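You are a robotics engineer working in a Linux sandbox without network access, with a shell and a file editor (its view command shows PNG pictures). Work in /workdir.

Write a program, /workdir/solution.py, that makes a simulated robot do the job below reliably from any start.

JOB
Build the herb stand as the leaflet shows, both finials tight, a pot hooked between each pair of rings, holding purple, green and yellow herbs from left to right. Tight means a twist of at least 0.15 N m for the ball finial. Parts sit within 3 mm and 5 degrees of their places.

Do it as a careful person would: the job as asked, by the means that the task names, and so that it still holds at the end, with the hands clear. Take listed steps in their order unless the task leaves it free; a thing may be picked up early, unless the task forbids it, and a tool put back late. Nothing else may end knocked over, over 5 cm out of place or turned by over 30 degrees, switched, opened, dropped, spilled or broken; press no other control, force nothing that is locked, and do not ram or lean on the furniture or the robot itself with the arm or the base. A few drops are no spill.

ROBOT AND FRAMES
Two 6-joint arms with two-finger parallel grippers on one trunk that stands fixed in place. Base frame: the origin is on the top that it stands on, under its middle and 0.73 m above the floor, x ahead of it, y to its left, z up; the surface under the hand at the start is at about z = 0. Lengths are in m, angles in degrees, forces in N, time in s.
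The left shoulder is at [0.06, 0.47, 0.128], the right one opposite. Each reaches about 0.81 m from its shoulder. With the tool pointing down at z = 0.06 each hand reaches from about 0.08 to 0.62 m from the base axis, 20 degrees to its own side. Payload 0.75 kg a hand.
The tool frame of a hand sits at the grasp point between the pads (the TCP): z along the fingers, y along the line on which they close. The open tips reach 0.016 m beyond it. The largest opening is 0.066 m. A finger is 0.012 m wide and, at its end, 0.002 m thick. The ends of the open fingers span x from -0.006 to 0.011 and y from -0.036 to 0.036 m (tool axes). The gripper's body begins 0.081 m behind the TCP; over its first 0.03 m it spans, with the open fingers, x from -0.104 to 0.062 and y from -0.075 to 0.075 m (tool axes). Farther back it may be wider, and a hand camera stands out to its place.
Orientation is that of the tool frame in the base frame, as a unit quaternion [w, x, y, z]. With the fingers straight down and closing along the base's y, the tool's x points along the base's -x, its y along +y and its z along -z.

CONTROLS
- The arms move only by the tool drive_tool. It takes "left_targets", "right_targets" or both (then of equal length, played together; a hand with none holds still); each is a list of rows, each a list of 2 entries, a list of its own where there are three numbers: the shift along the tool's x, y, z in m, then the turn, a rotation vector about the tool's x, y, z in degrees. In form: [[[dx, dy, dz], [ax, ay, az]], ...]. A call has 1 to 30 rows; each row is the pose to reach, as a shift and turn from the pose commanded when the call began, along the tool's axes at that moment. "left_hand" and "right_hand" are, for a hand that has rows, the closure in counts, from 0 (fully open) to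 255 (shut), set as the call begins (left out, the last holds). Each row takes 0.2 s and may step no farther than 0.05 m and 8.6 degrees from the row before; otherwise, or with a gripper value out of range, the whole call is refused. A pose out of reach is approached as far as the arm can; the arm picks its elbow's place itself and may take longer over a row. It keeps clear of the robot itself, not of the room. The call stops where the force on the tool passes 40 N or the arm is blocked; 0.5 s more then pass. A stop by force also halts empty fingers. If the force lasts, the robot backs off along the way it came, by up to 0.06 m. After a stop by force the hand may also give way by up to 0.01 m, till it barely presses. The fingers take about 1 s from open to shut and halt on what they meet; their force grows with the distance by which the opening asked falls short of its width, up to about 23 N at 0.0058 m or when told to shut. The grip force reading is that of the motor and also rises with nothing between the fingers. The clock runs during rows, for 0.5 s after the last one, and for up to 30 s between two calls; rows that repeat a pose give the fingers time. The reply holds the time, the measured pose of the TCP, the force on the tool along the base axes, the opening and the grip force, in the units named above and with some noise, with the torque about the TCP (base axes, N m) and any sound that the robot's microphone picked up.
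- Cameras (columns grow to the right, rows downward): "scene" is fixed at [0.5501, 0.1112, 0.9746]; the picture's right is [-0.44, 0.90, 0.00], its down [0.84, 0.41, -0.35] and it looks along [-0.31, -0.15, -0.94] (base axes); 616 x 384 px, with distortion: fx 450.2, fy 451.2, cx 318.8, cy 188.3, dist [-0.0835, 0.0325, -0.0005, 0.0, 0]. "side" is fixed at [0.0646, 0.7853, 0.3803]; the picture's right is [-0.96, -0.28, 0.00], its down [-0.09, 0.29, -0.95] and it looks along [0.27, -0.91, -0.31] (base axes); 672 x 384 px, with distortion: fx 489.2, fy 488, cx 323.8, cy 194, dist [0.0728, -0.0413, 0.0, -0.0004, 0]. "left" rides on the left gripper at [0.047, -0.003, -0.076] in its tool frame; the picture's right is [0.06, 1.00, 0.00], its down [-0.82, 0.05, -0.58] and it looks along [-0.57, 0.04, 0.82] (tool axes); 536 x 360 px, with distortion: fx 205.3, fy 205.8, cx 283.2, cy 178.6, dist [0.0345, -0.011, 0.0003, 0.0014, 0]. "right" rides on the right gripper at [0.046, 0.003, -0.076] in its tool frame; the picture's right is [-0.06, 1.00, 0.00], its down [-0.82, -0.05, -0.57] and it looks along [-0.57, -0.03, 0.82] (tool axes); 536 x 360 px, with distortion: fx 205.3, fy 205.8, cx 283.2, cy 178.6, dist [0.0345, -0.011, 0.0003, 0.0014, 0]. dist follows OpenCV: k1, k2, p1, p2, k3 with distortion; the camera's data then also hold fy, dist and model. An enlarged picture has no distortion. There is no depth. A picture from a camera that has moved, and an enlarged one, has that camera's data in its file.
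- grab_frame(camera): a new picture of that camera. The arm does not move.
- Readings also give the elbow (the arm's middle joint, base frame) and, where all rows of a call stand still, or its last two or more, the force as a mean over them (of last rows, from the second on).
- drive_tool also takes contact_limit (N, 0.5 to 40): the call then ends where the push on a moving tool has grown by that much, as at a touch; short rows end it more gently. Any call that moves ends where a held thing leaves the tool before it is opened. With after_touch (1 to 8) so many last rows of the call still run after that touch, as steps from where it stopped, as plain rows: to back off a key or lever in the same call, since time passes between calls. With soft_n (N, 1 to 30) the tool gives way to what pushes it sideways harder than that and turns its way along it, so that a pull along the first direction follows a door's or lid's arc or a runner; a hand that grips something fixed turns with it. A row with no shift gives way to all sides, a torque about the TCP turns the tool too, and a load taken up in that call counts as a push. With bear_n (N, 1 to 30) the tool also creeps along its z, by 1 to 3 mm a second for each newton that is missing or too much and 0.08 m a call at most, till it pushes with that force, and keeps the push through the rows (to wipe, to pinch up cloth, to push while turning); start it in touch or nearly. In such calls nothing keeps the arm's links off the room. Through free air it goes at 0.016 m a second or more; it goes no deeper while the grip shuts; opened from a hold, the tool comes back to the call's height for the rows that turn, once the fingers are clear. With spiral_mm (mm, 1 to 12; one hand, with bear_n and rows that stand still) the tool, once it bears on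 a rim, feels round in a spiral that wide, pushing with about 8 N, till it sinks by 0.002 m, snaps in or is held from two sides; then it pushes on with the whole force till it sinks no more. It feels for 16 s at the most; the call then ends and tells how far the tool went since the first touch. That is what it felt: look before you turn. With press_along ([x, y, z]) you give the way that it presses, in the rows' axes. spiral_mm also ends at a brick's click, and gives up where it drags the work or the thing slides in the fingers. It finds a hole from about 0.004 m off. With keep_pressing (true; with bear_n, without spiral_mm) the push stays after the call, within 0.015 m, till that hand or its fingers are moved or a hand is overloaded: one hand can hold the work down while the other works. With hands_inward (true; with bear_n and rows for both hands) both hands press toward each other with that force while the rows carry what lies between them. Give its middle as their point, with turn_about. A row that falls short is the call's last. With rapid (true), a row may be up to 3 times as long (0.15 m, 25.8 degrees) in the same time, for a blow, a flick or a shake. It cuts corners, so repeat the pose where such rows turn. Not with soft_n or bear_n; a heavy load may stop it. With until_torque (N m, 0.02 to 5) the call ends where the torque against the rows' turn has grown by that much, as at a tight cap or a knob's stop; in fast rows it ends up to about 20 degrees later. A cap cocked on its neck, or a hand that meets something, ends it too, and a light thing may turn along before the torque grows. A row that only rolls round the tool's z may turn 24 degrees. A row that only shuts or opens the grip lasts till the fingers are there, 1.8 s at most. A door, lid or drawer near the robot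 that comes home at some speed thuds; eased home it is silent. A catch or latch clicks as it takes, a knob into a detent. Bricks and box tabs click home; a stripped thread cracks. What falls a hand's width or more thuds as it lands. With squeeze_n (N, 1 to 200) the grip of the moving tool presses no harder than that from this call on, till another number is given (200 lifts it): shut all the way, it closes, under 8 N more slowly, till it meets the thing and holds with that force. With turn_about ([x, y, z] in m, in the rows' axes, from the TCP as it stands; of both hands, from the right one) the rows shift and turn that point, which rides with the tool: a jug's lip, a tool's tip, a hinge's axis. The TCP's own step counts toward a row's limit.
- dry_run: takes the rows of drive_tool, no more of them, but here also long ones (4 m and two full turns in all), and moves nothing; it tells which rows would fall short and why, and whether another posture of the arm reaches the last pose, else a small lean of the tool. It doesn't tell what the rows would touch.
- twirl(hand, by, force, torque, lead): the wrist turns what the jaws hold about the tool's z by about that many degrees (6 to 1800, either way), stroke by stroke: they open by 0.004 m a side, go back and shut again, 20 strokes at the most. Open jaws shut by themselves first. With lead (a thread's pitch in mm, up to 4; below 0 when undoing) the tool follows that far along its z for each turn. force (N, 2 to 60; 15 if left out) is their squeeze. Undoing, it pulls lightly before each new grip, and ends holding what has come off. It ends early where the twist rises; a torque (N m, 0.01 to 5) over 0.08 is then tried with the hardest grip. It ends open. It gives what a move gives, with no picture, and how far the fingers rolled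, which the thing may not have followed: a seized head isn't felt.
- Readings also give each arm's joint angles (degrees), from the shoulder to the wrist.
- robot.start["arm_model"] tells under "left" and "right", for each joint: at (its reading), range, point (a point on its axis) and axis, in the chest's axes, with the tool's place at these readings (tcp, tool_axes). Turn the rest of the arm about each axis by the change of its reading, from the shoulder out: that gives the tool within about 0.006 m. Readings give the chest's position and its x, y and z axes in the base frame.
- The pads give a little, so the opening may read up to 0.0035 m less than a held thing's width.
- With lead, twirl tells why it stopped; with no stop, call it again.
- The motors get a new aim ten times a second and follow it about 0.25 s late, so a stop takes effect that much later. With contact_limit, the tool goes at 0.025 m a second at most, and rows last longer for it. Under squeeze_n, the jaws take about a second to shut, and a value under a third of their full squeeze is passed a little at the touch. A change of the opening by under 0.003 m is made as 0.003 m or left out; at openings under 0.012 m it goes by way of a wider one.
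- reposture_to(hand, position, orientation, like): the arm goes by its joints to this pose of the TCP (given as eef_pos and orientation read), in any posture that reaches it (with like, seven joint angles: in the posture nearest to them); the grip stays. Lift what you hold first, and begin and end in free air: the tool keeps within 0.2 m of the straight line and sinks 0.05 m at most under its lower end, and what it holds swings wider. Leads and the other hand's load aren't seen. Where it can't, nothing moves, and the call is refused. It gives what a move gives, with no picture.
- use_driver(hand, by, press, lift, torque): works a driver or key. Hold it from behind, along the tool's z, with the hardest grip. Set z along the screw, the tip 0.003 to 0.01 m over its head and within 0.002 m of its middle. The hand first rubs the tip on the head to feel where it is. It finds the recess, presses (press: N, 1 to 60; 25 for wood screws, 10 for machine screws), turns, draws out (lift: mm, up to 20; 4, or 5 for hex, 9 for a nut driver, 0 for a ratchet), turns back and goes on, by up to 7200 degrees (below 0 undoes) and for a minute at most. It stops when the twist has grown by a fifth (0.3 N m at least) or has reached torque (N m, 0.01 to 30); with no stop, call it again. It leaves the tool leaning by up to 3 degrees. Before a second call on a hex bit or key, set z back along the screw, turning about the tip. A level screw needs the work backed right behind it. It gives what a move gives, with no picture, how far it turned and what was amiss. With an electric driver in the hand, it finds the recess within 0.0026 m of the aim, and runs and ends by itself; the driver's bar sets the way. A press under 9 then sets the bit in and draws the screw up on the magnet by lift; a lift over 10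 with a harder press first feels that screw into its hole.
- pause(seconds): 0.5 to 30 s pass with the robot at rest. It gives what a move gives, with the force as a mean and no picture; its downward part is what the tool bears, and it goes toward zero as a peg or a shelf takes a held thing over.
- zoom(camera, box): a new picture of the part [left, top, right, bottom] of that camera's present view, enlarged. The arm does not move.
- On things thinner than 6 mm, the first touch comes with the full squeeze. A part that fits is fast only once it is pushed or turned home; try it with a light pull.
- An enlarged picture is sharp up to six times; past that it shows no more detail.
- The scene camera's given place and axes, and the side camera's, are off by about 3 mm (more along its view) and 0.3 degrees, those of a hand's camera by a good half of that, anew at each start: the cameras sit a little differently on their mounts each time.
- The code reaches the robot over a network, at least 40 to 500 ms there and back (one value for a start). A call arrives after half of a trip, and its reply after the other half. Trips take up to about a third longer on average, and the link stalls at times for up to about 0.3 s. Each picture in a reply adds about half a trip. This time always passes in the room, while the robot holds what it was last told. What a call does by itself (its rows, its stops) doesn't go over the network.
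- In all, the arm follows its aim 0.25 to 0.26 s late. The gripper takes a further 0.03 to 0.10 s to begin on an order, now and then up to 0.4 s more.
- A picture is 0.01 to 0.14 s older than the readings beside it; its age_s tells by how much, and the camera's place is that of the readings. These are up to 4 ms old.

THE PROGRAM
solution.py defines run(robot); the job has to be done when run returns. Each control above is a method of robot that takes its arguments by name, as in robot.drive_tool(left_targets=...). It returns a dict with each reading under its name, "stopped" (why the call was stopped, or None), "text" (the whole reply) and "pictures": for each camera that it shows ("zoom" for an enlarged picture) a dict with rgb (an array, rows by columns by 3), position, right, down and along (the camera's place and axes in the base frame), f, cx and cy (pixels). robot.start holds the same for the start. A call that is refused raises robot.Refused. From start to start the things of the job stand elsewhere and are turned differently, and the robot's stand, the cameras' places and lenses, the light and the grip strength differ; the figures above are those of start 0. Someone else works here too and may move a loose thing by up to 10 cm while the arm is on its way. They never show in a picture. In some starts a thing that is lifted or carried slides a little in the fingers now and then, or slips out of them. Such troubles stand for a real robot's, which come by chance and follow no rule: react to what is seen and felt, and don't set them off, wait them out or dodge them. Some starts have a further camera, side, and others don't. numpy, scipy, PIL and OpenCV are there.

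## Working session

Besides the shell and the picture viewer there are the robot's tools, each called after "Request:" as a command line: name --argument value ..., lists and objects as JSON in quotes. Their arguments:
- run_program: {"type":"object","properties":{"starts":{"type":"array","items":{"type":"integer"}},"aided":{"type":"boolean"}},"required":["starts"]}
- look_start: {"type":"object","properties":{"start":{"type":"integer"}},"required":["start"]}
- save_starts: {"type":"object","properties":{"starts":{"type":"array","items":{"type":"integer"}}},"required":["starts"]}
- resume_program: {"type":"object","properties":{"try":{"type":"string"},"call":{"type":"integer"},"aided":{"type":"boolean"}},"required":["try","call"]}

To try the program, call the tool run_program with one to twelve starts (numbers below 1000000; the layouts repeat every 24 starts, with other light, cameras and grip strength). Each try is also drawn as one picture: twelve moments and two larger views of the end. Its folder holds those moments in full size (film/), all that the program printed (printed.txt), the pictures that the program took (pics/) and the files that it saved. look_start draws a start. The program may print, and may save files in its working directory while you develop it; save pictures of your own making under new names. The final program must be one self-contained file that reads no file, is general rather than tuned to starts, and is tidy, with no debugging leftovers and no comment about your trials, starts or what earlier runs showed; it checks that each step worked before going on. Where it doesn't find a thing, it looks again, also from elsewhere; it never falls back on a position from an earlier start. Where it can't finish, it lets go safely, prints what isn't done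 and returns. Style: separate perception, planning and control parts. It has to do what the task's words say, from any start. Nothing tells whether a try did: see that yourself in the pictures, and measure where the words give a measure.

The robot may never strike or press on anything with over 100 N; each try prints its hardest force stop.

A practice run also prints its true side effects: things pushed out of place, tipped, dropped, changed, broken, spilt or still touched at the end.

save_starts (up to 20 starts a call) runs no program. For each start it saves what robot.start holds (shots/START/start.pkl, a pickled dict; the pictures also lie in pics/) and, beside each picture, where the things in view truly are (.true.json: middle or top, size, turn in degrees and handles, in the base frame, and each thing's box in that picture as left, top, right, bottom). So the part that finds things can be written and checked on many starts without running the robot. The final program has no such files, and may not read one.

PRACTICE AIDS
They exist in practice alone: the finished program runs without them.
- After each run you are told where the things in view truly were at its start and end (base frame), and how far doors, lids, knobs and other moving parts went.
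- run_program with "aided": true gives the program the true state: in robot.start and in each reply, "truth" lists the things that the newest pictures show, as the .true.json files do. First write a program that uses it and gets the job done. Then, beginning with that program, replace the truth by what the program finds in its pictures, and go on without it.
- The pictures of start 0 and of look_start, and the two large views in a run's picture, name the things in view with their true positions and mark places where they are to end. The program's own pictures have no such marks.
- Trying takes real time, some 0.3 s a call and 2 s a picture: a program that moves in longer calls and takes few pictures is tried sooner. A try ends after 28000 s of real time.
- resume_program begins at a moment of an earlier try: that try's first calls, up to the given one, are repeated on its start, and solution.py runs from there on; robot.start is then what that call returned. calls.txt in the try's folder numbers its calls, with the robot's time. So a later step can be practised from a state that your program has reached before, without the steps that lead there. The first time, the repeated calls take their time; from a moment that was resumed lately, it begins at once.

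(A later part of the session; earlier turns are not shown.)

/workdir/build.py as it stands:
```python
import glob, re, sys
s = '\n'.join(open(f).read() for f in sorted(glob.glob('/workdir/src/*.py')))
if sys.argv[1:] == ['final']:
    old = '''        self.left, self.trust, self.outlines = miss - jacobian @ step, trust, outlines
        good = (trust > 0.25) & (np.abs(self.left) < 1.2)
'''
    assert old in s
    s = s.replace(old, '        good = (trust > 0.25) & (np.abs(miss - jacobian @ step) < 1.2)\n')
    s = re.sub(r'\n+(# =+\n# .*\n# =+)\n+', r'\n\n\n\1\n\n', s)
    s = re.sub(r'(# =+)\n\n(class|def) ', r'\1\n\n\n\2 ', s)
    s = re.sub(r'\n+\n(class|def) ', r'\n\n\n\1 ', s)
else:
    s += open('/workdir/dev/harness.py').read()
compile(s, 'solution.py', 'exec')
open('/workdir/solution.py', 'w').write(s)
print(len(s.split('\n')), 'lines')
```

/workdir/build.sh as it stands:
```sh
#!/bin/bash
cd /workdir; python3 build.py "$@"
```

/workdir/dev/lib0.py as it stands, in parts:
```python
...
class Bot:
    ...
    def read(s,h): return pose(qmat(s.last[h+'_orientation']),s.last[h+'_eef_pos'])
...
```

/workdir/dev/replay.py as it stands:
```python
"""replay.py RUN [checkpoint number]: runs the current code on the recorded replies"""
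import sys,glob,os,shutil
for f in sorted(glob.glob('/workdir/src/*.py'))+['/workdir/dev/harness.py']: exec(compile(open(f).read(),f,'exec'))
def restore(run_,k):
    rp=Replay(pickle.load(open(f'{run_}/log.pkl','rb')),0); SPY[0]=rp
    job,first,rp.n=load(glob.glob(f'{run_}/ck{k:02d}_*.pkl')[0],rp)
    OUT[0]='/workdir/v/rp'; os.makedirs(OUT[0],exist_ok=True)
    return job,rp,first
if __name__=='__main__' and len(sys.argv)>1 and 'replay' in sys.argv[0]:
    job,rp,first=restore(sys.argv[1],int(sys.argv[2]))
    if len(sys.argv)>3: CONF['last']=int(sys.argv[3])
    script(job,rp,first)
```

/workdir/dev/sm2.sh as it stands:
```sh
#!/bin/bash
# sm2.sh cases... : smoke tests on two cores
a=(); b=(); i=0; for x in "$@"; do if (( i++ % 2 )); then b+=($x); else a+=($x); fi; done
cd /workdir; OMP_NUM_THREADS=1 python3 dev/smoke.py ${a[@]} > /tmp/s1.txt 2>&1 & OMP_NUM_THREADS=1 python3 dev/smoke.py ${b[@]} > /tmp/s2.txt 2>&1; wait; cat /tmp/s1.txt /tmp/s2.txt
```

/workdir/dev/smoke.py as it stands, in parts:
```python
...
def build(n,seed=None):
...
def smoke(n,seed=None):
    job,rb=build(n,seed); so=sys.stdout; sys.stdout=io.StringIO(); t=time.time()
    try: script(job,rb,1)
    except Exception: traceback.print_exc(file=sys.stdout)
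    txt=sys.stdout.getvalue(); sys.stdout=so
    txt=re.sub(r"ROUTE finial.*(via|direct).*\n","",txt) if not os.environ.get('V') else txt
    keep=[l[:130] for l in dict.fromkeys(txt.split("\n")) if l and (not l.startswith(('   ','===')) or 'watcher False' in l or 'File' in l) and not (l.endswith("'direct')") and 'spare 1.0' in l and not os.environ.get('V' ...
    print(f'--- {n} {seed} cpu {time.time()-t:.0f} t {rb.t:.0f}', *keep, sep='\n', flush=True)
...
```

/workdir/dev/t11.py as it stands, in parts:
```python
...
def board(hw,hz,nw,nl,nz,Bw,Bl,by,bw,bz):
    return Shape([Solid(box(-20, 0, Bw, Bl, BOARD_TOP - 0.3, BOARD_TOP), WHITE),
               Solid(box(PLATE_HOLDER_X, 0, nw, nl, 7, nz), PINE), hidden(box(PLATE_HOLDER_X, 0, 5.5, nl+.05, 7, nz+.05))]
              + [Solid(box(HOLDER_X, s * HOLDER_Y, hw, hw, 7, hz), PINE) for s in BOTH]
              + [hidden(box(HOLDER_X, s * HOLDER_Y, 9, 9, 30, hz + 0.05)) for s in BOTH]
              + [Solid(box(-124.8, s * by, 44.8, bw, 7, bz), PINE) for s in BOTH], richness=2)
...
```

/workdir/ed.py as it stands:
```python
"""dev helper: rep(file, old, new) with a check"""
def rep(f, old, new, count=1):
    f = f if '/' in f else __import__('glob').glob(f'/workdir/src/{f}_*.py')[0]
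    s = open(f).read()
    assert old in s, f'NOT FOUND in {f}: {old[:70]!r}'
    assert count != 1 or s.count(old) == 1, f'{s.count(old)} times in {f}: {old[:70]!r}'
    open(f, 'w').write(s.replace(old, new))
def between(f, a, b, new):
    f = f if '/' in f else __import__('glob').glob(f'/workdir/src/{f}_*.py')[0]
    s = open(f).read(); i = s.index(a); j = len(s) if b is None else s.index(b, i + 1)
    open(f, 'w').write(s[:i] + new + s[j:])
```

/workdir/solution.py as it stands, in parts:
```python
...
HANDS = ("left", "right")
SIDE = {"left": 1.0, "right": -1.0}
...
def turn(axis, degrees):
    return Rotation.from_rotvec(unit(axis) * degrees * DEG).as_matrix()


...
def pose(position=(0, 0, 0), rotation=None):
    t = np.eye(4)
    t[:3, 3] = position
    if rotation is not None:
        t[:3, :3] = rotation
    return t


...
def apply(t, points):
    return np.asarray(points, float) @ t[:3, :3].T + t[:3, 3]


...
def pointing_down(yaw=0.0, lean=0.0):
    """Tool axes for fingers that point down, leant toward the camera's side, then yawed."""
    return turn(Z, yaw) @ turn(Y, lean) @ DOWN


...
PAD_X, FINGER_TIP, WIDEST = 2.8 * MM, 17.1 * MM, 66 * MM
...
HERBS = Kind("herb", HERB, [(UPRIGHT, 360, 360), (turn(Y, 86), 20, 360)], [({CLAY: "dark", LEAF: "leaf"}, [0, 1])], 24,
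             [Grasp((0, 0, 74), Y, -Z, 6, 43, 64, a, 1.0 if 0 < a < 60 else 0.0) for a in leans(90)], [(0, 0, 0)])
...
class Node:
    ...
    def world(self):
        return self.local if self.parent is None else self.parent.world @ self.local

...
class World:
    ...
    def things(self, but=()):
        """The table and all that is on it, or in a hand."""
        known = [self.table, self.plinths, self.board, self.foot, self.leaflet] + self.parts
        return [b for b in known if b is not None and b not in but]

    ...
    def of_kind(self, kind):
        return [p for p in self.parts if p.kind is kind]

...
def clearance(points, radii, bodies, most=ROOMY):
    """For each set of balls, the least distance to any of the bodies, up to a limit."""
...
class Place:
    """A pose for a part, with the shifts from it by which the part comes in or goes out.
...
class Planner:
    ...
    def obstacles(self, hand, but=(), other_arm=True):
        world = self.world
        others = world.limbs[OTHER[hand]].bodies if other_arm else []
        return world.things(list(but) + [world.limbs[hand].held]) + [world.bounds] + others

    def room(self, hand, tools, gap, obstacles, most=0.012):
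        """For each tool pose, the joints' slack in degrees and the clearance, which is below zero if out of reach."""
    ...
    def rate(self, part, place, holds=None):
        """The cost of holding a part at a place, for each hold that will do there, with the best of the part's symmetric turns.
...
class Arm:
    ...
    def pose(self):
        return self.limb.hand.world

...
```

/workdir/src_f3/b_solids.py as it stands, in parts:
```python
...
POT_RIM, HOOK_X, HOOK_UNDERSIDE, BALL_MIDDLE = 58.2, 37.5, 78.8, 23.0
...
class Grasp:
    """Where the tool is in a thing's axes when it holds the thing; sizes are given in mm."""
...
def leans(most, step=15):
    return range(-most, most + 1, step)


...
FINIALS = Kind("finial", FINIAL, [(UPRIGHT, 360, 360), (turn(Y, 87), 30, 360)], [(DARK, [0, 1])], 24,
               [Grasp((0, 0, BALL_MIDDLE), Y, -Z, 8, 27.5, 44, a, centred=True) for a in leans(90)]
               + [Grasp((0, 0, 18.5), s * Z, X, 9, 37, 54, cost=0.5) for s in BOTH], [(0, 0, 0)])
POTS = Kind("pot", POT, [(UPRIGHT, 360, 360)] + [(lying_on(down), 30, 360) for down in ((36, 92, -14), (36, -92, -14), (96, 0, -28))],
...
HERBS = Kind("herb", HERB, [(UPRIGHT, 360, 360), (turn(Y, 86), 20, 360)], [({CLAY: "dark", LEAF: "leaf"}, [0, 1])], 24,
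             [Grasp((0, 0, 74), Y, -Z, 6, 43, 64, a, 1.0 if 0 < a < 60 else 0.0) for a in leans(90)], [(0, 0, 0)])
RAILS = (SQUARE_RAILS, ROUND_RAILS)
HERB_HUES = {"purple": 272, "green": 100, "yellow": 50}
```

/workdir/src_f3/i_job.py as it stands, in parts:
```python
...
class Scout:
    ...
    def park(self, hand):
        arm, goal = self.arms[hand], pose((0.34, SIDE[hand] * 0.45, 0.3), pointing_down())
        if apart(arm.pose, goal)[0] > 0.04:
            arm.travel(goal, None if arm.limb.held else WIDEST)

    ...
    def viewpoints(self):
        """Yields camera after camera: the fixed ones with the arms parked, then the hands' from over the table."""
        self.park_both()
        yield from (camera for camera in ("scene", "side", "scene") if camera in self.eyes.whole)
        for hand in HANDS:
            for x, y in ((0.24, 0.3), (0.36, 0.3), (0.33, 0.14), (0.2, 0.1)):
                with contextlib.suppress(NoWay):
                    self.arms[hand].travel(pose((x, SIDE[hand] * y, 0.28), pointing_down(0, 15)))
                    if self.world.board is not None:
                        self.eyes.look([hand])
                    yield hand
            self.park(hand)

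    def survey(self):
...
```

```bash
cd /workdir; cat > dev/t210.py <<'E'
import sys; sys.argv=['x']
exec(open('/workdir/dev/smoke.py').read())
job,rb=build(282); w=job.world
herb=w.of_kind(HERBS)[0]
print(w.board.world[:3,3])
for yaw in range(0,360,45):
    R=turn(Z,yaw)@HERBS.rests[1][:3,:3]
    herb.local=pose(np.array([.317,-.543,.022])-R@HERBS.shape.middle,R)
    print(yaw,[len(job.planner.rate(herb,Place(herb.world,[Z*.03],sp))) for sp in (1,.5,0)], clearance(apply(herb.world,HERBS.skin)[None],0.,w.things([herb,w.table])),flush=True)
for hand in HANDS:
  for x,y in ((0.24, 0.3), (0.36, 0.3), (0.33, 0.14), (0.2, 0.1),(0.25,0.45),(0.4,0.45),(0.34,.2)):
    t=pose((x,SIDE[hand]*y,.28),pointing_down(0,15))
    print(hand,x,y,job.planner.room(hand,t[None],WIDEST,job.planner.obstacles(hand,other_arm=False),0.05))
E
time python3 dev/t210.py; grep -n "^def guess" -A48 solution.py; grep -n "def shoot" -A22 solution.py; grep -n "def pointing_down" -A5 solution.py; tail -60 runs/043_start210/calls.txt | cut -c1-110 | head -40
```

```text
[0.31 0.02 0.  ]
0 [0, 0, 0] [0.03]
45 [6, 6, 6] [0.02]
90 [3, 3, 3] [0.02]
135 [4, 4, 4] [0.02]
180 [0, 0, 0] [0.03]
225 [0, 0, 0] [0.02]
270 [0, 0, 0] [0.02]
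315 [0, 0, 0] [0.02]
left 0.24 0.3 (array([16.57]), array([0.05]))
left 0.36 0.3 (array([12.18]), array([0.05]))
left 0.33 0.14 (array([7.52]), array([0.05]))
left 0.2 0.1 (array([16.97]), array([0.05]))
left 0.25 0.45 (array([12.67]), array([0.05]))
left 0.4 0.45 (array([10.49]), array([0.05]))
left 0.34 0.2 (array([10.94]), array([0.05]))
right 0.24 0.3 (array([16.55]), array([0.03]))
right 0.36 0.3 (array([12.17]), array([0.05]))
right 0.33 0.14 (array([7.52]), array([0.05]))
right 0.2 0.1 (array([16.97]), array([0.05]))
right 0.25 0.45 (array([12.65]), array([0.04]))
right 0.4 0.45 (array([10.48]), array([0.05]))
right 0.34 0.2 (array([10.94]), array([0.05]))
1092:def guess(view, kind, maps, world, near, radius, most=None):
1093-    """Likely poses of a kind, taken in turn from each of its looks."""
1094-    ranked = [entry for look in kind.looks for entry in sweep(view, kind, look, maps, world, near, radius)[:most]]
1095-    return [placed for _, placed in sorted(ranked, key=lambda entry: entry[0])]
1096-
1097-
1098-def tumbles(view, maps, world, near):
1099-    """Every way in which a fallen pot may lie on the shiny patch near a point."""
1100-    pixel, depth = view.project(near)
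1101-    grid, eye = np.stack(np.meshgrid(*map(np.arange, view.size)), -1), view.camera.world[:3, 3]
1102-    for _ in range(4):
1103-        weight = maps["shiny"] * (np.linalg.norm(grid - pixel, axis=-1) < 0.04 * view.f[0] / depth)
1104-        pixel = (np.sum(grid * weight[..., None], (0, 1)) + pixel) / (weight.sum() + 1)
1105-    floor, ray = world.floor(near, POTS), view.ray(pixel)
1106-    spot = eye + ray * (floor + 0.025 - eye[2]) / min(ray[2], -1e-3)
1107-    turned = [pose(Z * floor, turn(Z, yaw)) @ rest for rest in POTS.rests[1:] for yaw in range(0, 360, 15)]
1108-    return [shifted(t, (spot - apply(t, POT.centres[0])) * [1, 1, 0]) for t in turned]
1109-
1110-
1111-def best_fit(view, kind, guesses, bodies):
1112-    """Fits a kind from each guessed pose; gives the best part and how well it fits, from 0 to 1."""
1113-    best, best_merit, matched, expected = None, -np.inf, 0, 1
1114-    for placed in guesses:
1115-        part = Part(kind, placed)
1116-        part.doubt_on_floor(4, 3 if kind in RAILS else 12, rocking=2)
1117-        fit = Fit([view], bodies + [part], [part], [part]).search(draws=600).refine((5, 3, 2))
1118-        if fit.expected.get(part, 0) >= 15 and fit.merit(part) > best_merit:
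1119-            best, best_merit, matched, expected = part, fit.merit(part), fit.matched[part], fit.expected[part]
1120-    unhidden = 0 if best is None else len(Outline(view, [b for b in bodies if b.shape is TABLE] + [best], [best]).points)
1121-    return best, matched / max(expected, 0.7 * unhidden)
1122-
1123-
1124-def on_its_side(view, rail):
1125-    """Whether a square rail's eyes are seen from above and yet show nothing lighter than its bar."""
1126-    def brightness(y):
1127-        patch = [(dx, y + dy, 0) for dx in (-3, 0, 3) for dy in (-3, 0, 3)]
1128-        return view.sample(view.project(apply(rail.world, np.array(patch) * MM))[0]).mean(-1).max()
1129-
1130-    steep = angle_between(view.camera.world[:3, 3] - rail.middle, Z) < 35
1131-    return steep and all(brightness(s * SOCKET_Y) < 1.3 * brightness(s * 110) for s in BOTH)
1132-
1133-
1134-def recognise(view, kind, guesses, world):
1135-    """The part that fits a view best, from guessed poses and then from the poses that look like the best of them."""
1136-    part, share = best_fit(view, kind, guesses, world.bodies())
1137-    if kind in RAILS and share >= 0.25:
1138-        part, share = best_fit(view, kind, [part.local @ pose(Y * along * MM) for along in range(-100, 101, 10)], world.bodies())
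1139-    if share < 0.25:
1140-        return part, share
1207:    def shoot(self, camera, around=None):
1208-        """A new view from a camera, enlarged round some points if they are given."""
1209-        whole = self.whole[camera]
1210-        if around is None:
1211-            picture = self.robot.grab_frame(camera=camera)["pictures"][camera]
1212-        else:
1213-            pixels = np.clip(whole.project(around)[0], 0, whole.size)
1214-            size = whole.size * np.clip(np.max((np.ptp(pixels, axis=0) + 14) / whole.size), 1 / 6, 0.9)
1215-            corner = np.clip((pixels.min(0) + pixels.max(0) - size) / 2, 0, whole.size - size)
1216-            picture = self.robot.zoom(camera=camera, box=np.round(np.r_[corner, corner + size]).astype(int).tolist())["pictures"]["zoom"]
1217-        if camera in HANDS:
1218-            self.world.limbs[camera].note_camera(camera_pose(picture))
1219-        return View(picture, whole.camera)
1220-
1221-    def faces(self, camera, point):
1222-        """Whether a point lies well within a camera's picture."""
1223-        pixel, depth = self.whole[camera].project(point)
1224-        return depth > 0.03 and self.whole[camera].inside(pixel, 8)
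1225-
1226-    def find_mounts(self):
1227-        """Finds where each hand's camera really sits, from the fingers in its first picture."""
1228-        for hand, limb in self.world.limbs.items():
1229-            fit = Fit([self.whole[hand]], list(limb.fingers.values()), [limb.camera]).search().refine()
108:def pointing_down(yaw=0.0, lean=0.0):
109-    """Tool axes for fingers that point down, leant toward the camera's side, then yawed."""
110-    return turn(Z, yaw) @ turn(Y, lean) @ DOWN
111-
112-
113-# ======================================================================================
1310 1791.0 s zoom
1311 1792.0 s zoom
1312 1795.0 s zoom
1313 1797.9 s zoom
1314 1800.9 s zoom
1315 1804.0 s drive_tool
1316 1804.0 s grab_frame
1317 1804.1 s grab_frame
1318 1806.2 s zoom
1319 1808.7 s zoom
1320 1811.9 s zoom
1321 1813.7 s zoom
1322 1816.0 s zoom
1323 1817.6 s zoom
1324 1821.4 s drive_tool
1325 1821.5 s grab_frame
1326 1821.6 s grab_frame
1327 1823.1 s zoom
1328 1825.5 s zoom
1329 1827.6 s zoom
1330 1830.1 s zoom
1331 1832.3 s zoom
1332 1838.4 s drive_tool
1333 1840.3 s drive_tool
1334 1840.4 s grab_frame
1335 1840.6 s grab_frame
1336 1842.7 s zoom
1337 1843.9 s zoom
1338 1845.1 s zoom
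1339 1847.0 s zoom
1340 1848.5 s zoom
1341 1851.5 s zoom
1342 1855.5 s drive_tool
1343 1855.5 s grab_frame
1344 1855.6 s grab_frame
1345 1857.7 s zoom
1346 1859.7 s zoom
1347 1861.8 s zoom
1348 1863.8 s zoom
1349 1865.5 s zoom
real	0m2.223s
user	0m2.322s
sys	0m0.059s
```

```bash
cd /workdir; grep -n "^def sweep" -A42 solution.py; grep -n "def floor" -A16 solution.py; grep -n "def things" -A6 solution.py;  grep -n "def hue_maps" -A28 solution.py; ls runs/043_start210/film
```

```text
1044:def sweep(view, kind, look, maps, world, near, radius):
1045-    """Poses, best first, at which a kind's silhouette covers its hues and is ringed by others; those at one spot share a rank."""
1046-    eye, found, (hues, rests) = view.camera.world[:3, 3], [], look
1047-    tile, pad = int(min(view.f[0] * 0.16, view.size[0] / 2)), int(view.size.max())
1048-    maps = {hue: np.pad(maps[hue], (pad, pad + tile)) for hue in set(hues.values())}
1049-    any_hue = np.maximum.reduce(list(maps.values()))
1050-
1051-    def land(pixel, rest):
1052-        ray, height = view.ray(pixel), apply(rest, kind.shape.middle)[2]
1053-        spot = eye + ray * (height - eye[2]) / min(ray[2], -1e-3)
1054-        return eye + ray * (height + world.floor(spot, kind) - eye[2]) / min(ray[2], -1e-3)
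1055-
1056-    def put(rest, yaw, spot):
1057-        turned = pose(rotation=turn(Z, yaw)) @ rest
1058-        return shifted(turned, spot - apply(turned, kind.shape.middle))
1059-
1060-    for left, top in itertools.product(range(0, int(view.size[0]), tile), range(0, int(view.size[1]), tile)):
1061-        if any_hue[pad + top:pad + top + tile, pad + left:pad + left + tile].sum() < 8:
1062-            continue
1063-        for rest, headings in ((kind.rests[k], kind.headings[k]) for k in rests):
1064-            spot = land((left + tile / 2, top + tile / 2), rest)
1065-            away = np.linalg.norm(spot - eye)
1066-            if np.linalg.norm((spot - near)[:2]) > radius + 0.15 * away or spot[2] > eye[2] - 0.2 * away or away < 0.1:
1067-                continue
1068-            for yaw in headings:
1069-                masks, ring, corner = stencil(view, kind, hues, put(rest, yaw, spot))
1070-                if max(ring.shape) > pad or not ring.any():
1071-                    continue
1072-                x, y = pad + left - corner[0], pad + top - corner[1]
1073-                window = np.s_[y:y + tile + ring.shape[0] - 1, x:x + tile + ring.shape[1] - 1]
1074-                total = sum(mask.sum() for mask in masks.values())
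1075-                score = sum(cv2.matchTemplate(maps[hue][window], np.float32(mask / total), cv2.TM_CCORR) for hue, mask in masks.items())
1076-                score = score - 0.8 * cv2.matchTemplate(any_hue[window], np.float32(ring / ring.sum()), cv2.TM_CCORR)
1077-                for _ in range(4):
1078-                    _, best, _, at = cv2.minMaxLoc(score)
1079-                    cv2.circle(score, at, min(ring.shape) // 2, 0, -1)
1080-                    if best > 0.2:
1081-                        found.append((best, rest, yaw, (left + at[0], top + at[1])))
1082-    kept, ranks = [], itertools.count()
1083-    for _, rest, yaw, pixel in sorted(found, key=lambda f: -f[0])[:600]:
1084-        spot = land(pixel, rest)
1085-        rivals = [k for k in kept if np.linalg.norm((k[2] - spot)[:2]) < 0.03]
1086-        if world.at_hand(spot) and np.linalg.norm((spot - near)[:2]) < radius and len(rivals) < 4:
674:    def floor(self, point, kind):
675-        """The height of what a thing of this kind rests on at that place."""
676-        if self.board is None:
677-            return BOARD_TOP * MM
678-        for body, top in ((self.foot, FOOT_TOP), (self.board, BOARD_TOP)):
679-            x, y, _ = at = apply(inverse(body.world), point)
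680-            slab = body.shape.solids[0]
681-            if np.all(at[:2] > slab.low[:2] - 0.008) and np.all(at[:2] < slab.high[:2] + 0.008):
682-                on_bearers = kind in RAILS and -0.172 < x < -0.078 and abs(y) < 0.1
683-                return (BEARER_TOP - 1.5 if on_bearers else top) * MM
684-        return 0.0
685-
686-    def lay(self, kind, placed, eye):
687-        """The pose in which a long thing lies on what is under it, and which looks from the eye much like a given one."""
688-        shape, middle = kind.shape, apply(placed, kind.shape.middle)
689-        along = unit(placed[:3, np.argmax(shape.high - shape.low)] * [1, 1, 0])
690-        points = np.concatenate([np.linspace(a, b, 2 + int(np.linalg.norm(b - a) / 0.002)) for a, b in apply(placed, shape.edge_ends)])
650:    def things(self, but=()):
651-        """The table and all that is on it, or in a hand."""
652-        known = [self.table, self.plinths, self.board, self.foot, self.leaflet] + self.parts
653-        return [b for b in known if b is not None and b not in but]
654-
655-    def bodies(self, but=()):
656-        return self.things(but) + [b for limb in self.limbs.values() for b in limb.bodies]
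997:def hue_maps(view, bodies):
998-    """How well each pixel goes with each hue, leaving out what known things cover."""
999-    columns, rows = view.size.astype(int)
1000-    grid = np.stack(np.meshgrid(np.arange(1, columns, 3), np.arange(1, rows, 3)), -1)
1001-    depth, tone = cast(view.camera.world[:3, 3], view.ray(grid).reshape(-1, 3), bodies)
1002-    tone, coarse = tone.reshape(grid.shape[:2]), view.sample(grid)
1003-    paper = coarse[tone == WHITE] if np.sum(tone == WHITE) > 60 else coarse.reshape(-1, 3)
1004-    paper = paper[paper.min(1) >= np.percentile(paper.min(1), 50 if np.sum(tone == WHITE) > 60 else 90)]
1005-    colour = (view.smooth + 4) / (np.median(paper, 0) + 4).astype(np.float32)
1006-    r, g, b = np.moveaxis(np.log(colour), -1, 0)
1007-    light = colour.max(-1)
1008-
1009-    def above(value, low, high):
1010-        return np.clip((value - low) / (high - low), 0, 1)
1011-
1012-    maps = {"purple": above(b - g, 0.15, 0.35), "yellow": above(g - b, 0.6, 0.8) * above(g - r, -0.3, -0.2) * above(light, 0.4, 0.6),
1013-            "green": above(g - r, 0.0, 0.15) * above(g - b, 0.15, 0.35), "dark": above(light, 0.6, 0.42),
1014-            "brown": above(r - g, 0.15, 0.25) * above(light, 0.25, 0.35) * above(light, 1.0, 0.85), "brass": above(r - b, 0.5, 0.8),
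1015-            "grey": above(np.abs(r - b), 0.3, 0.2) * above(light, 0.85, 0.55) * above(light, 0.1, 0.2)}
1016-    grain = 2 * int(np.clip(0.004 * view.f[0] / np.median(np.append(depth[np.isfinite(depth)], 1)) + 0.5, 1, 20)) + 1
1017-    uneven = cv2.morphologyEx(g, cv2.MORPH_GRADIENT, cv2.getStructuringElement(cv2.MORPH_ELLIPSE, (grain, grain)))
1018-    maps["shiny"] = above(np.abs(r - b), 0.3, 0.2) * above(light, 0.22, 0.4) * above(uneven, 0.08, 0.2)
1019-    maps["leaf"] = np.maximum.reduce([maps["purple"], maps["yellow"], maps["green"]])
1020-    maps["leaf"] = np.maximum(cv2.dilate(maps["leaf"], np.ones((2, 2), np.uint8)), 0.4 * maps["dark"])
1021-    bare = np.isin(tone, (WHITE, PINE, BROWN)).astype(np.uint8)
1022-    bare = cv2.resize(bare, None, fx=3, fy=3, interpolation=cv2.INTER_NEAREST)
1023-    bare = np.pad(bare, ((0, 2), (0, 2)), "edge")[:rows, :columns]
1024-    return {hue: (image * bare).astype(np.float32) for hue, image in maps.items()}
1025-
00_0s.png
01_61s.png
02_137s.png
03_268s.png
04_510s.png
05_706s.png
06_875s.png
07_1159s.png
08_1400s.png
09_1612s.png
10_1760s.png
11_1906s.png
```

```bash
cd /workdir; grep -n "def at_hand" -A8 solution.py; sed -n 205,220p src/d_world.py; grep -n "def anchor" -A12 src/d_world.py; grep -n "TABLE" solution.py | cut -c1-170; rm -f v/m.png; python3 mont.py v/m.png 2 1 runs/043_start210/film/09_1612s.png runs/043_start210/film/10_1760s.png runs/043_start210/film/11_1906s.png
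```

```text
644:    def at_hand(self, point):
645-        """Whether a point is on the table, and not beyond the arms' reach."""
646-        at = apply(inverse(self.table.world), point)[:2]
647-        near = any(np.linalg.norm((point - limb.kin.shoulder)[:2]) < 0.72 for limb in self.limbs.values())
648-        return near and np.all(at > TABLE.low[:2]) and np.all(at < TABLE.high[:2])
649-
650-    def things(self, but=()):
651-        """The table and all that is on it, or in a hand."""
652-        known = [self.table, self.plinths, self.board, self.foot, self.leaflet] + self.parts
            tone[which[hit]] = shape.solids[k].tone
    return best, tone


class World:
    """What is known to stand where. The work board, once found, anchors all other places."""

    def __init__(self, start):
        self.limbs = {hand: Limb(hand, start) for hand in HANDS}
        self.plinths, self.table = Node(np.eye(4), shape=PLINTHS), Node(pose(X * 0.3), shape=TABLE)
        self.bounds = Node(np.eye(4), parent=self.table, shape=BOUNDS)
        self.board = self.foot = self.leaflet = None
        self.parts = []

    def anchor(self, board, foot):
        self.board, self.foot, self.table.local = board, foot, pose(board.world[:3, 3])
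219:    def anchor(self, board, foot):
220-        self.board, self.foot, self.table.local = board, foot, pose(board.world[:3, 3])
221-
222-    def at_hand(self, point):
223-        """Whether a point is on the table, and not beyond the arms' reach."""
224-        at = apply(inverse(self.table.world), point)[:2]
225-        near = any(np.linalg.norm((point - limb.kin.shoulder)[:2]) < 0.72 for limb in self.limbs.values())
226-        return near and np.all(at > TABLE.low[:2]) and np.all(at < TABLE.high[:2])
227-
228-    def things(self, but=()):
229-        """The table and all that is on it, or in a hand."""
230-        known = [self.table, self.plinths, self.board, self.foot, self.leaflet] + self.parts
231-        return [b for b in known if b is not None and b not in but]
203:TABLE = Shape([Solid(box(20, 0, 360, 580, -30, 0), PINE, shown=False)])
636:        self.plinths, self.table = Node(np.eye(4), shape=PLINTHS), Node(pose(X * 0.3), shape=TABLE)
648:        return near and np.all(at > TABLE.low[:2]) and np.all(at < TABLE.high[:2])
1120:    unhidden = 0 if best is None else len(Outline(view, [b for b in bodies if b.shape is TABLE] + [best], [best]).points)
```

View /workdir/v/m.png

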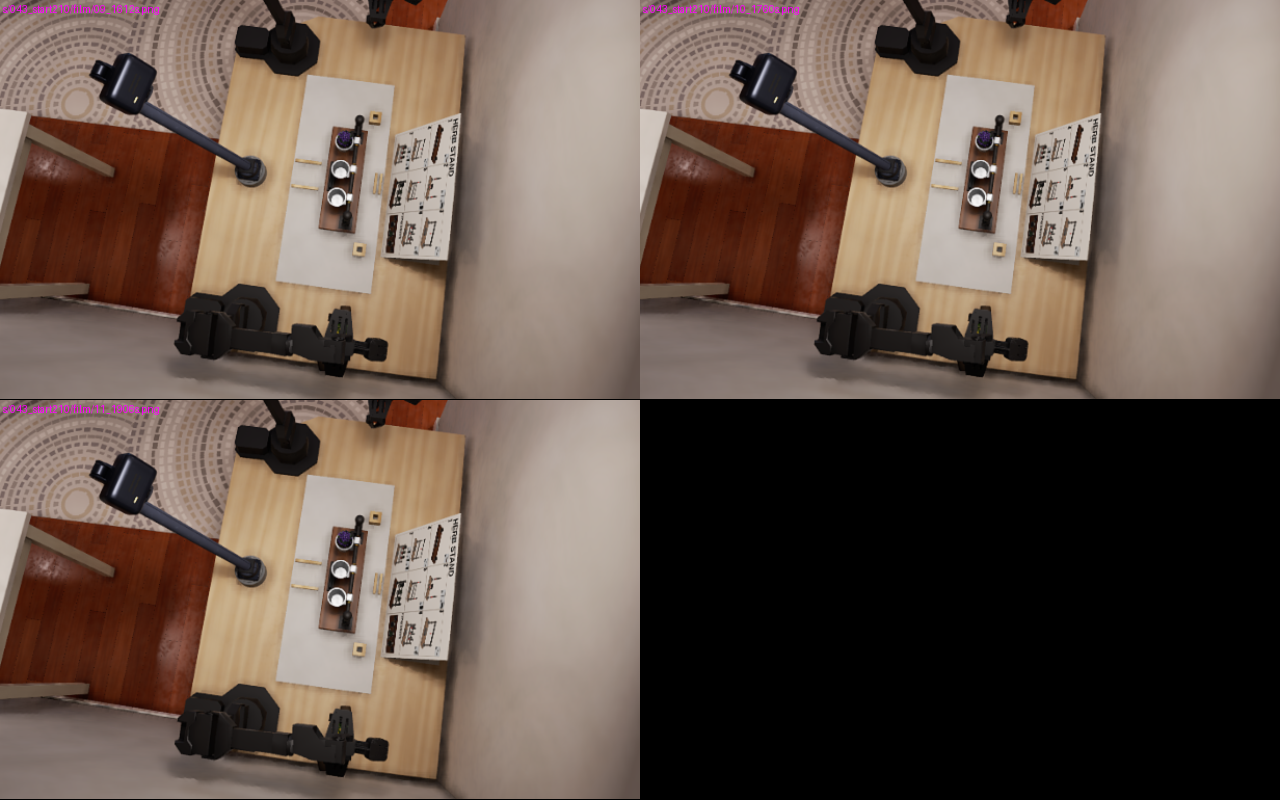

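```bash
cd /workdir; python3 - <<'E'
exec(open('/workdir/ed.py').read())
rep('b','''               [Grasp((0, 0, BALL_MIDDLE), Y, -Z, 8, 27.5, 44, a, centred=True) for a in leans(90)]
''','''               [Grasp((0, 0, BALL_MIDDLE), Y, -Z, 8, 27.5, 44, a, 1.5 * (abs(a) > 90), centred=True) for a in leans(150)]
''')
rep('b','''             [Grasp((0, 0, 74), Y, -Z, 6, 43, 64, a, 1.0 if 0 < a < 60 else 0.0) for a in leans(90)], [(0, 0, 0)])
''','''             [Grasp((0, 0, 74), Y, -Z, 6, 43, 64, a, 1.0 * (0 < a < 60) + 1.5 * (abs(a) > 90)) for a in leans(135)], [(0, 0, 0)])
''')
rep('i','''        """Yields camera after camera: the fixed ones with the arms parked, then the hands' from over the table."""
''','''        """Yields camera after camera: the fixed ones with the arms parked, then the hands' from over the table.

        While an arm is drawn in, the scene camera sees what that arm hides when it is parked.
        """
''')
rep('i','''((0.24, 0.3), (0.36, 0.3), (0.33, 0.14), (0.2, 0.1)):''','''((0.24, 0.3), (0.36, 0.3), (0.33, 0.14), (0.2, 0.1), (0.25, 0.45)):''')
rep('i','''                    yield hand
            self.park(hand)
''','''                    yield from (hand, "scene") if y < 0.12 else (hand,)
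            self.park(hand)
''')
E
diff -r src src_f3; ./build.sh && time dev/sm2.sh 0 4 254 282
```

```text
diff -r src/b_solids.py src_f3/b_solids.py
226c226
<                [Grasp((0, 0, BALL_MIDDLE), Y, -Z, 8, 27.5, 44, a, 1.5 * (abs(a) > 90), centred=True) for a in leans(150)]
---
>                [Grasp((0, 0, BALL_MIDDLE), Y, -Z, 8, 27.5, 44, a, centred=True) for a in leans(90)]
232c232
<              [Grasp((0, 0, 74), Y, -Z, 6, 43, 64, a, 1.0 * (0 < a < 60) + 1.5 * (abs(a) > 90)) for a in leans(135)], [(0, 0, 0)])
---
>              [Grasp((0, 0, 74), Y, -Z, 6, 43, 64, a, 1.0 if 0 < a < 60 else 0.0) for a in leans(90)], [(0, 0, 0)])
diff -r src/i_job.py src_f3/i_job.py
39,42c39
<         """Yields camera after camera: the fixed ones with the arms parked, then the hands' from over the table.
< 
<         While an arm is drawn in, the scene camera sees what that arm hides when it is parked.
<         """
---
>         """Yields camera after camera: the fixed ones with the arms parked, then the hands' from over the table."""
46c43
<             for x, y in ((0.24, 0.3), (0.36, 0.3), (0.33, 0.14), (0.2, 0.1), (0.25, 0.45)):
---
>             for x, y in ((0.24, 0.3), (0.36, 0.3), (0.33, 0.14), (0.2, 0.1)):
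51c48
<                     yield from (hand, "scene") if y < 0.12 else (hand,)
---
>                     yield hand
2863 lines
--- 0 None cpu 54 t 797
--- 254 None cpu 57 t 780
ROUTE finial at [ 349. -260.   22.] tilt 87 spare 1.0: None
--- 4 None cpu 57 t 795
--- 282 None cpu 63 t 790
ROUTE green herb at [ 276. -424.   23.] tilt 86 spare 1.0: ('right', 15, 6.6, 'via [ 310. -231.   27.] tilt 86')
ROUTE yellow herb at [ 373. -442.   23.] tilt 86 spare 1.0: ('right', 14, 6.6, 'via [227. -46.  27.] tilt 86')
real	2m0.798s
user	3m47.916s
sys	0m1.272s
```

```bash
cd /workdir; grep -n "def presence" -A16 solution.py; grep -n "def look" -A48 solution.py | head -90; grep -n "def travel" -A22 solution.py
```

```text
1353:    def presence(self, camera, part):
1354-        """The share of a part's outline that an enlarged picture shows where it should be; None if it is hidden."""
1355-        view = self.shoot(camera, part.corners())
1356-        fit = Fit([view], self.world.bodies([part]) + [part], [part], [part]).search(draws=300).refine((5, 3, 2))
1357-        fit.undo()
1358-        return fit.share() if fit.expected.get(part, 0) >= 30 else None
1359-
1360-    def leans(self, camera, post):
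1361-        """Whether a post is seen to lean in its holder; it is given the lean that fits best."""
1362-        view = self.shoot(camera, post.corners(0.025))
1363-        post.doubt(post.world @ pose(Z * (HOLDER_TOP - BOARD_TOP) / 2 * MM), (1, 1, 0.3), (5, 5, 0))
1364-        fit = Fit([view], self.world.bodies() + [post], [post], [post]).search().refine()
1365-        return fit.share() > self.SURE and fit.matched[post] >= 30
1366-
1367-    def follow_foot(self, camera):
1368-        """Finds the foot anew if it has been pushed over the board."""
1369-        world, foot = self.world, self.world.foot
1279:    def look(self, hands, focus=(), close_ups=()):
1280-        """Looks with the hands' cameras, and enlarged round points with any camera.
1281-
1282-        Corrects the hands, the cameras and the parts in focus, and gives the parts that were seen.
1283-        The share of their outlines that was found is kept as the agreement.
1284-        """
1285-        world = self.world
1286-        limbs = [world.limbs[hand] for hand in hands]
1287-        views = [self.shoot(hand) for hand in hands] + [self.shoot(camera, points) for camera, points in close_ups]
1288-        cameras = list({self.whole[camera].camera for camera, _ in close_ups if camera not in HANDS})
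1289-        before = {node: node.local for node in [limb.hand for limb in limbs] + list(focus)}
1290-        for limb, view in zip(limbs, views):
1291-            self.orient([view], limb.hand)
1292-        seen = []
1293-        for part in focus:
1294-            if self.follow(views, part, [limb.hand for limb in limbs]):
1295-                seen.append(part)
1296-            elif part.grasp is not None and self.find_in_hand(views, part):
1297-                seen.append(part)
1298-                before[part] = part.local
1299-        free = [limb.hand for limb in limbs] + seen
1300-        world.foot.cov = spread((0.3, 0.3, 0), (0, 0, 0.05))
1301-        fit = Fit(views, world.bodies(), free + cameras + [world.foot], [world.board, world.foot] + seen)
1302-        fit.start[:len(free)] = [before[node] for node in free]
1303-        fit.refine((4, 3, 2))
1304-        if cameras:
1305-            fit.refine_aside(limbs[0].hand, [s * Y * 0.0025 for s in BOTH])
1306-        self.agreement = fit.share(seen)
1307-        for limb in limbs:
1308-            limb.learn(limb.hand.local, fit.cov_of(limb.hand))
1309-        for part in seen:
1310-            part.cov = fit.cov_of(part)
1311-        for camera in cameras:
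1312-            camera.cov = fit.cov_of(camera) + spread(0.1, 0.005)
1313-        return seen
1314-
1315-    def follow(self, views, part, hands):
1316-        """Fits a part near where it is thought to be, at last with the hands free too; leaves all as it was if it isn't there."""
1317-        world = self.world
1318-        for width, free, marks in ((1.0, [], []), (2.5, [], []), (1.0, hands, [world.board, world.foot])):
1319-            fit = Fit(views, world.bodies(), [part, *free], [part, *marks]).search(width).refine((6, 4, 3))
1320-            if fit.share([part]) > self.SURE and fit.matched[part] >= 12:
1321-                return True
1322-            fit.undo()
1323-        return False
1324-
1325-    def find_in_hand(self, views, part):
1326-        """Fits a held part that may have slipped; leaves it as it was if no pose fits."""
1327-        start, fitted = part.local, []
--
2379:    def look_at_seat(self, arm, seat, scale):
2380-        """Looks closely at a held part and at what it is to meet."""
2381-        part = arm.limb.held
2382-        close_ups = [(hand, self.spots(part, hand)) for hand in self.watchers]
2383-        for hand in HANDS if part.kind in RAILS else [arm.name]:
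2384-            spot = self.spots(part, hand)
2385-            cameras = [arm.name, "scene"] if part.kind in RAILS else [arm.name]
2386-            close_ups += [(camera, spot) for camera in cameras if self.eyes.faces(camera, spot.mean(0))]
2387-        for mate in seat.mates:
2388-            mate.doubt(mate.world, 0.2, 0.15)
2389-        self.handler.check_hold(arm, scale, seat.mates, close_ups, self.watchers)
2390-
2391-    def align(self, arm, part, seat, height, tolerance, aside):
2392-        """Brings a held part to just over an opening, or a little aside of that."""
2393-        for round_ in range(4):
2394-            self.look_at_seat(arm, seat, 1.0 if round_ == 0 else 0.3)
2395-            goal, keys = shifted(seat.above(height), aside) @ inverse(part.local), apply(part.local, part.kind.keys)
2396-            across, up = arm.miss(goal, keys)
2397-            if apart(arm.pose, goal)[1] > 20:
2398-                raise Trouble(f"the {part.name} lies otherwise in the {arm.name} hand than planned")
2399-            if round_ and across < 1.5 * tolerance and up < 0.003:
2400-                return
2401-            far = across > 0.004 or up > 0.005
2402-            if far:
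2403-                arm.slide(goal, 0.006)
2404-            arm.settle(goal, keys, tolerance)
2405-            if tolerance > 1 * MM and across < 0.008:
2406-                return
2407-
2408-    def pass_gate(self, arm, part, seat, gate):
2409-        """Lowers a held part through an opening; tells whether it went. The plate's slot has no lead-in, so the plate is steered."""
2410-        depth, steered = seat.height(part).max() - gate + 0.004, part.kind is PLATES
2411-        for step in [0.0015] * (math.ceil(depth / 0.0015) + 4) if steered else (max(depth, 0.001), 0.003, 0.003):
2412-            off = (seat.above(0) - part.world)[:3, 3] * [1, 1, 0]
2413-            arm.sink(step, steered * np.clip(0.7 * off, -MM, MM))
2414-            if seat.height(part).max() < gate - seat.entry:
2415-                break
2416-        self.look_at_seat(arm, seat, 0.5)
2417-        return seat.height(part).max() < gate - 0.7 * seat.entry
2418-
1962:    def travel(self, goal, gap=None):
1963-        """Goes to a pose by a way that is clear of all things."""
1964-        way = self.planner.way_to(self.name, goal, max(gap or 0, self.limb.gap))
1965-        if way is None:
1966-            raise NoWay(f"the {self.name} arm has no clear way")
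1967-        self.run(self.paced(way), **self.closure(gap))
1968-
1969-    @property
1970-    def meant(self):
1971-        """The pose that the hand would have if nothing were in its way."""
1972-        return self.pose if self.free else self.limb.true_pose(self.wanted)
1973-
1974-    def slide(self, goal, speed=0.015, free=True, **options):
1975-        """Goes straight to a pose."""
1976-        q = self.limb.joints_for(np.concatenate([self.meant[None], line(self.meant, goal, 0.005)]))
1977-        if self.limb.kin.slack(q[-1]) < min(-1, self.limb.kin.slack(q[0])):
1978-            raise NoWay(f"the {self.name} arm can't reach that far")
1979-        self.run(self.paced([q], speed), free, **options)
1980-
1981-    def miss(self, goal, points):
1982-        """How far points that ride with the tool are from where they would be at the goal: across, and in height."""
1983-        off = apply(self.pose, points) - apply(goal, points)
1984-        return np.linalg.norm(off[:, :2], axis=1).max(), np.abs(off[:, 2]).max()
```

```bash
cd /workdir; ./build.sh final && cp solution.py final_4.py && cp -r src src_f4 && python3 -c "import solution" && awk 'length>140' solution.py | wc -l; diff final_3.py solution.py; md5sum solution.py
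```

```text
2691 lines
0
338c338
<                [Grasp((0, 0, BALL_MIDDLE), Y, -Z, 8, 27.5, 44, a, centred=True) for a in leans(90)]
---
>                [Grasp((0, 0, BALL_MIDDLE), Y, -Z, 8, 27.5, 44, a, 1.5 * (abs(a) > 90), centred=True) for a in leans(150)]
344c344
<              [Grasp((0, 0, 74), Y, -Z, 6, 43, 64, a, 1.0 if 0 < a < 60 else 0.0) for a in leans(90)], [(0, 0, 0)])
---
>              [Grasp((0, 0, 74), Y, -Z, 6, 43, 64, a, 1.0 * (0 < a < 60) + 1.5 * (abs(a) > 90)) for a in leans(135)], [(0, 0, 0)])
2066c2066,2069
<         """Yields camera after camera: the fixed ones with the arms parked, then the hands' from over the table."""
---
>         """Yields camera after camera: the fixed ones with the arms parked, then the hands' from over the table.
> 
>         While an arm is drawn in, the scene camera sees what that arm hides when it is parked.
>         """
2070c2073
<             for x, y in ((0.24, 0.3), (0.36, 0.3), (0.33, 0.14), (0.2, 0.1)):
---
>             for x, y in ((0.24, 0.3), (0.36, 0.3), (0.33, 0.14), (0.2, 0.1), (0.25, 0.45)):
2075c2078
<                     yield hand
---
>                     yield from (hand, "scene") if y < 0.12 else (hand,)
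f59bd09424bf41620a951336f35b3bc5  solution.py
```

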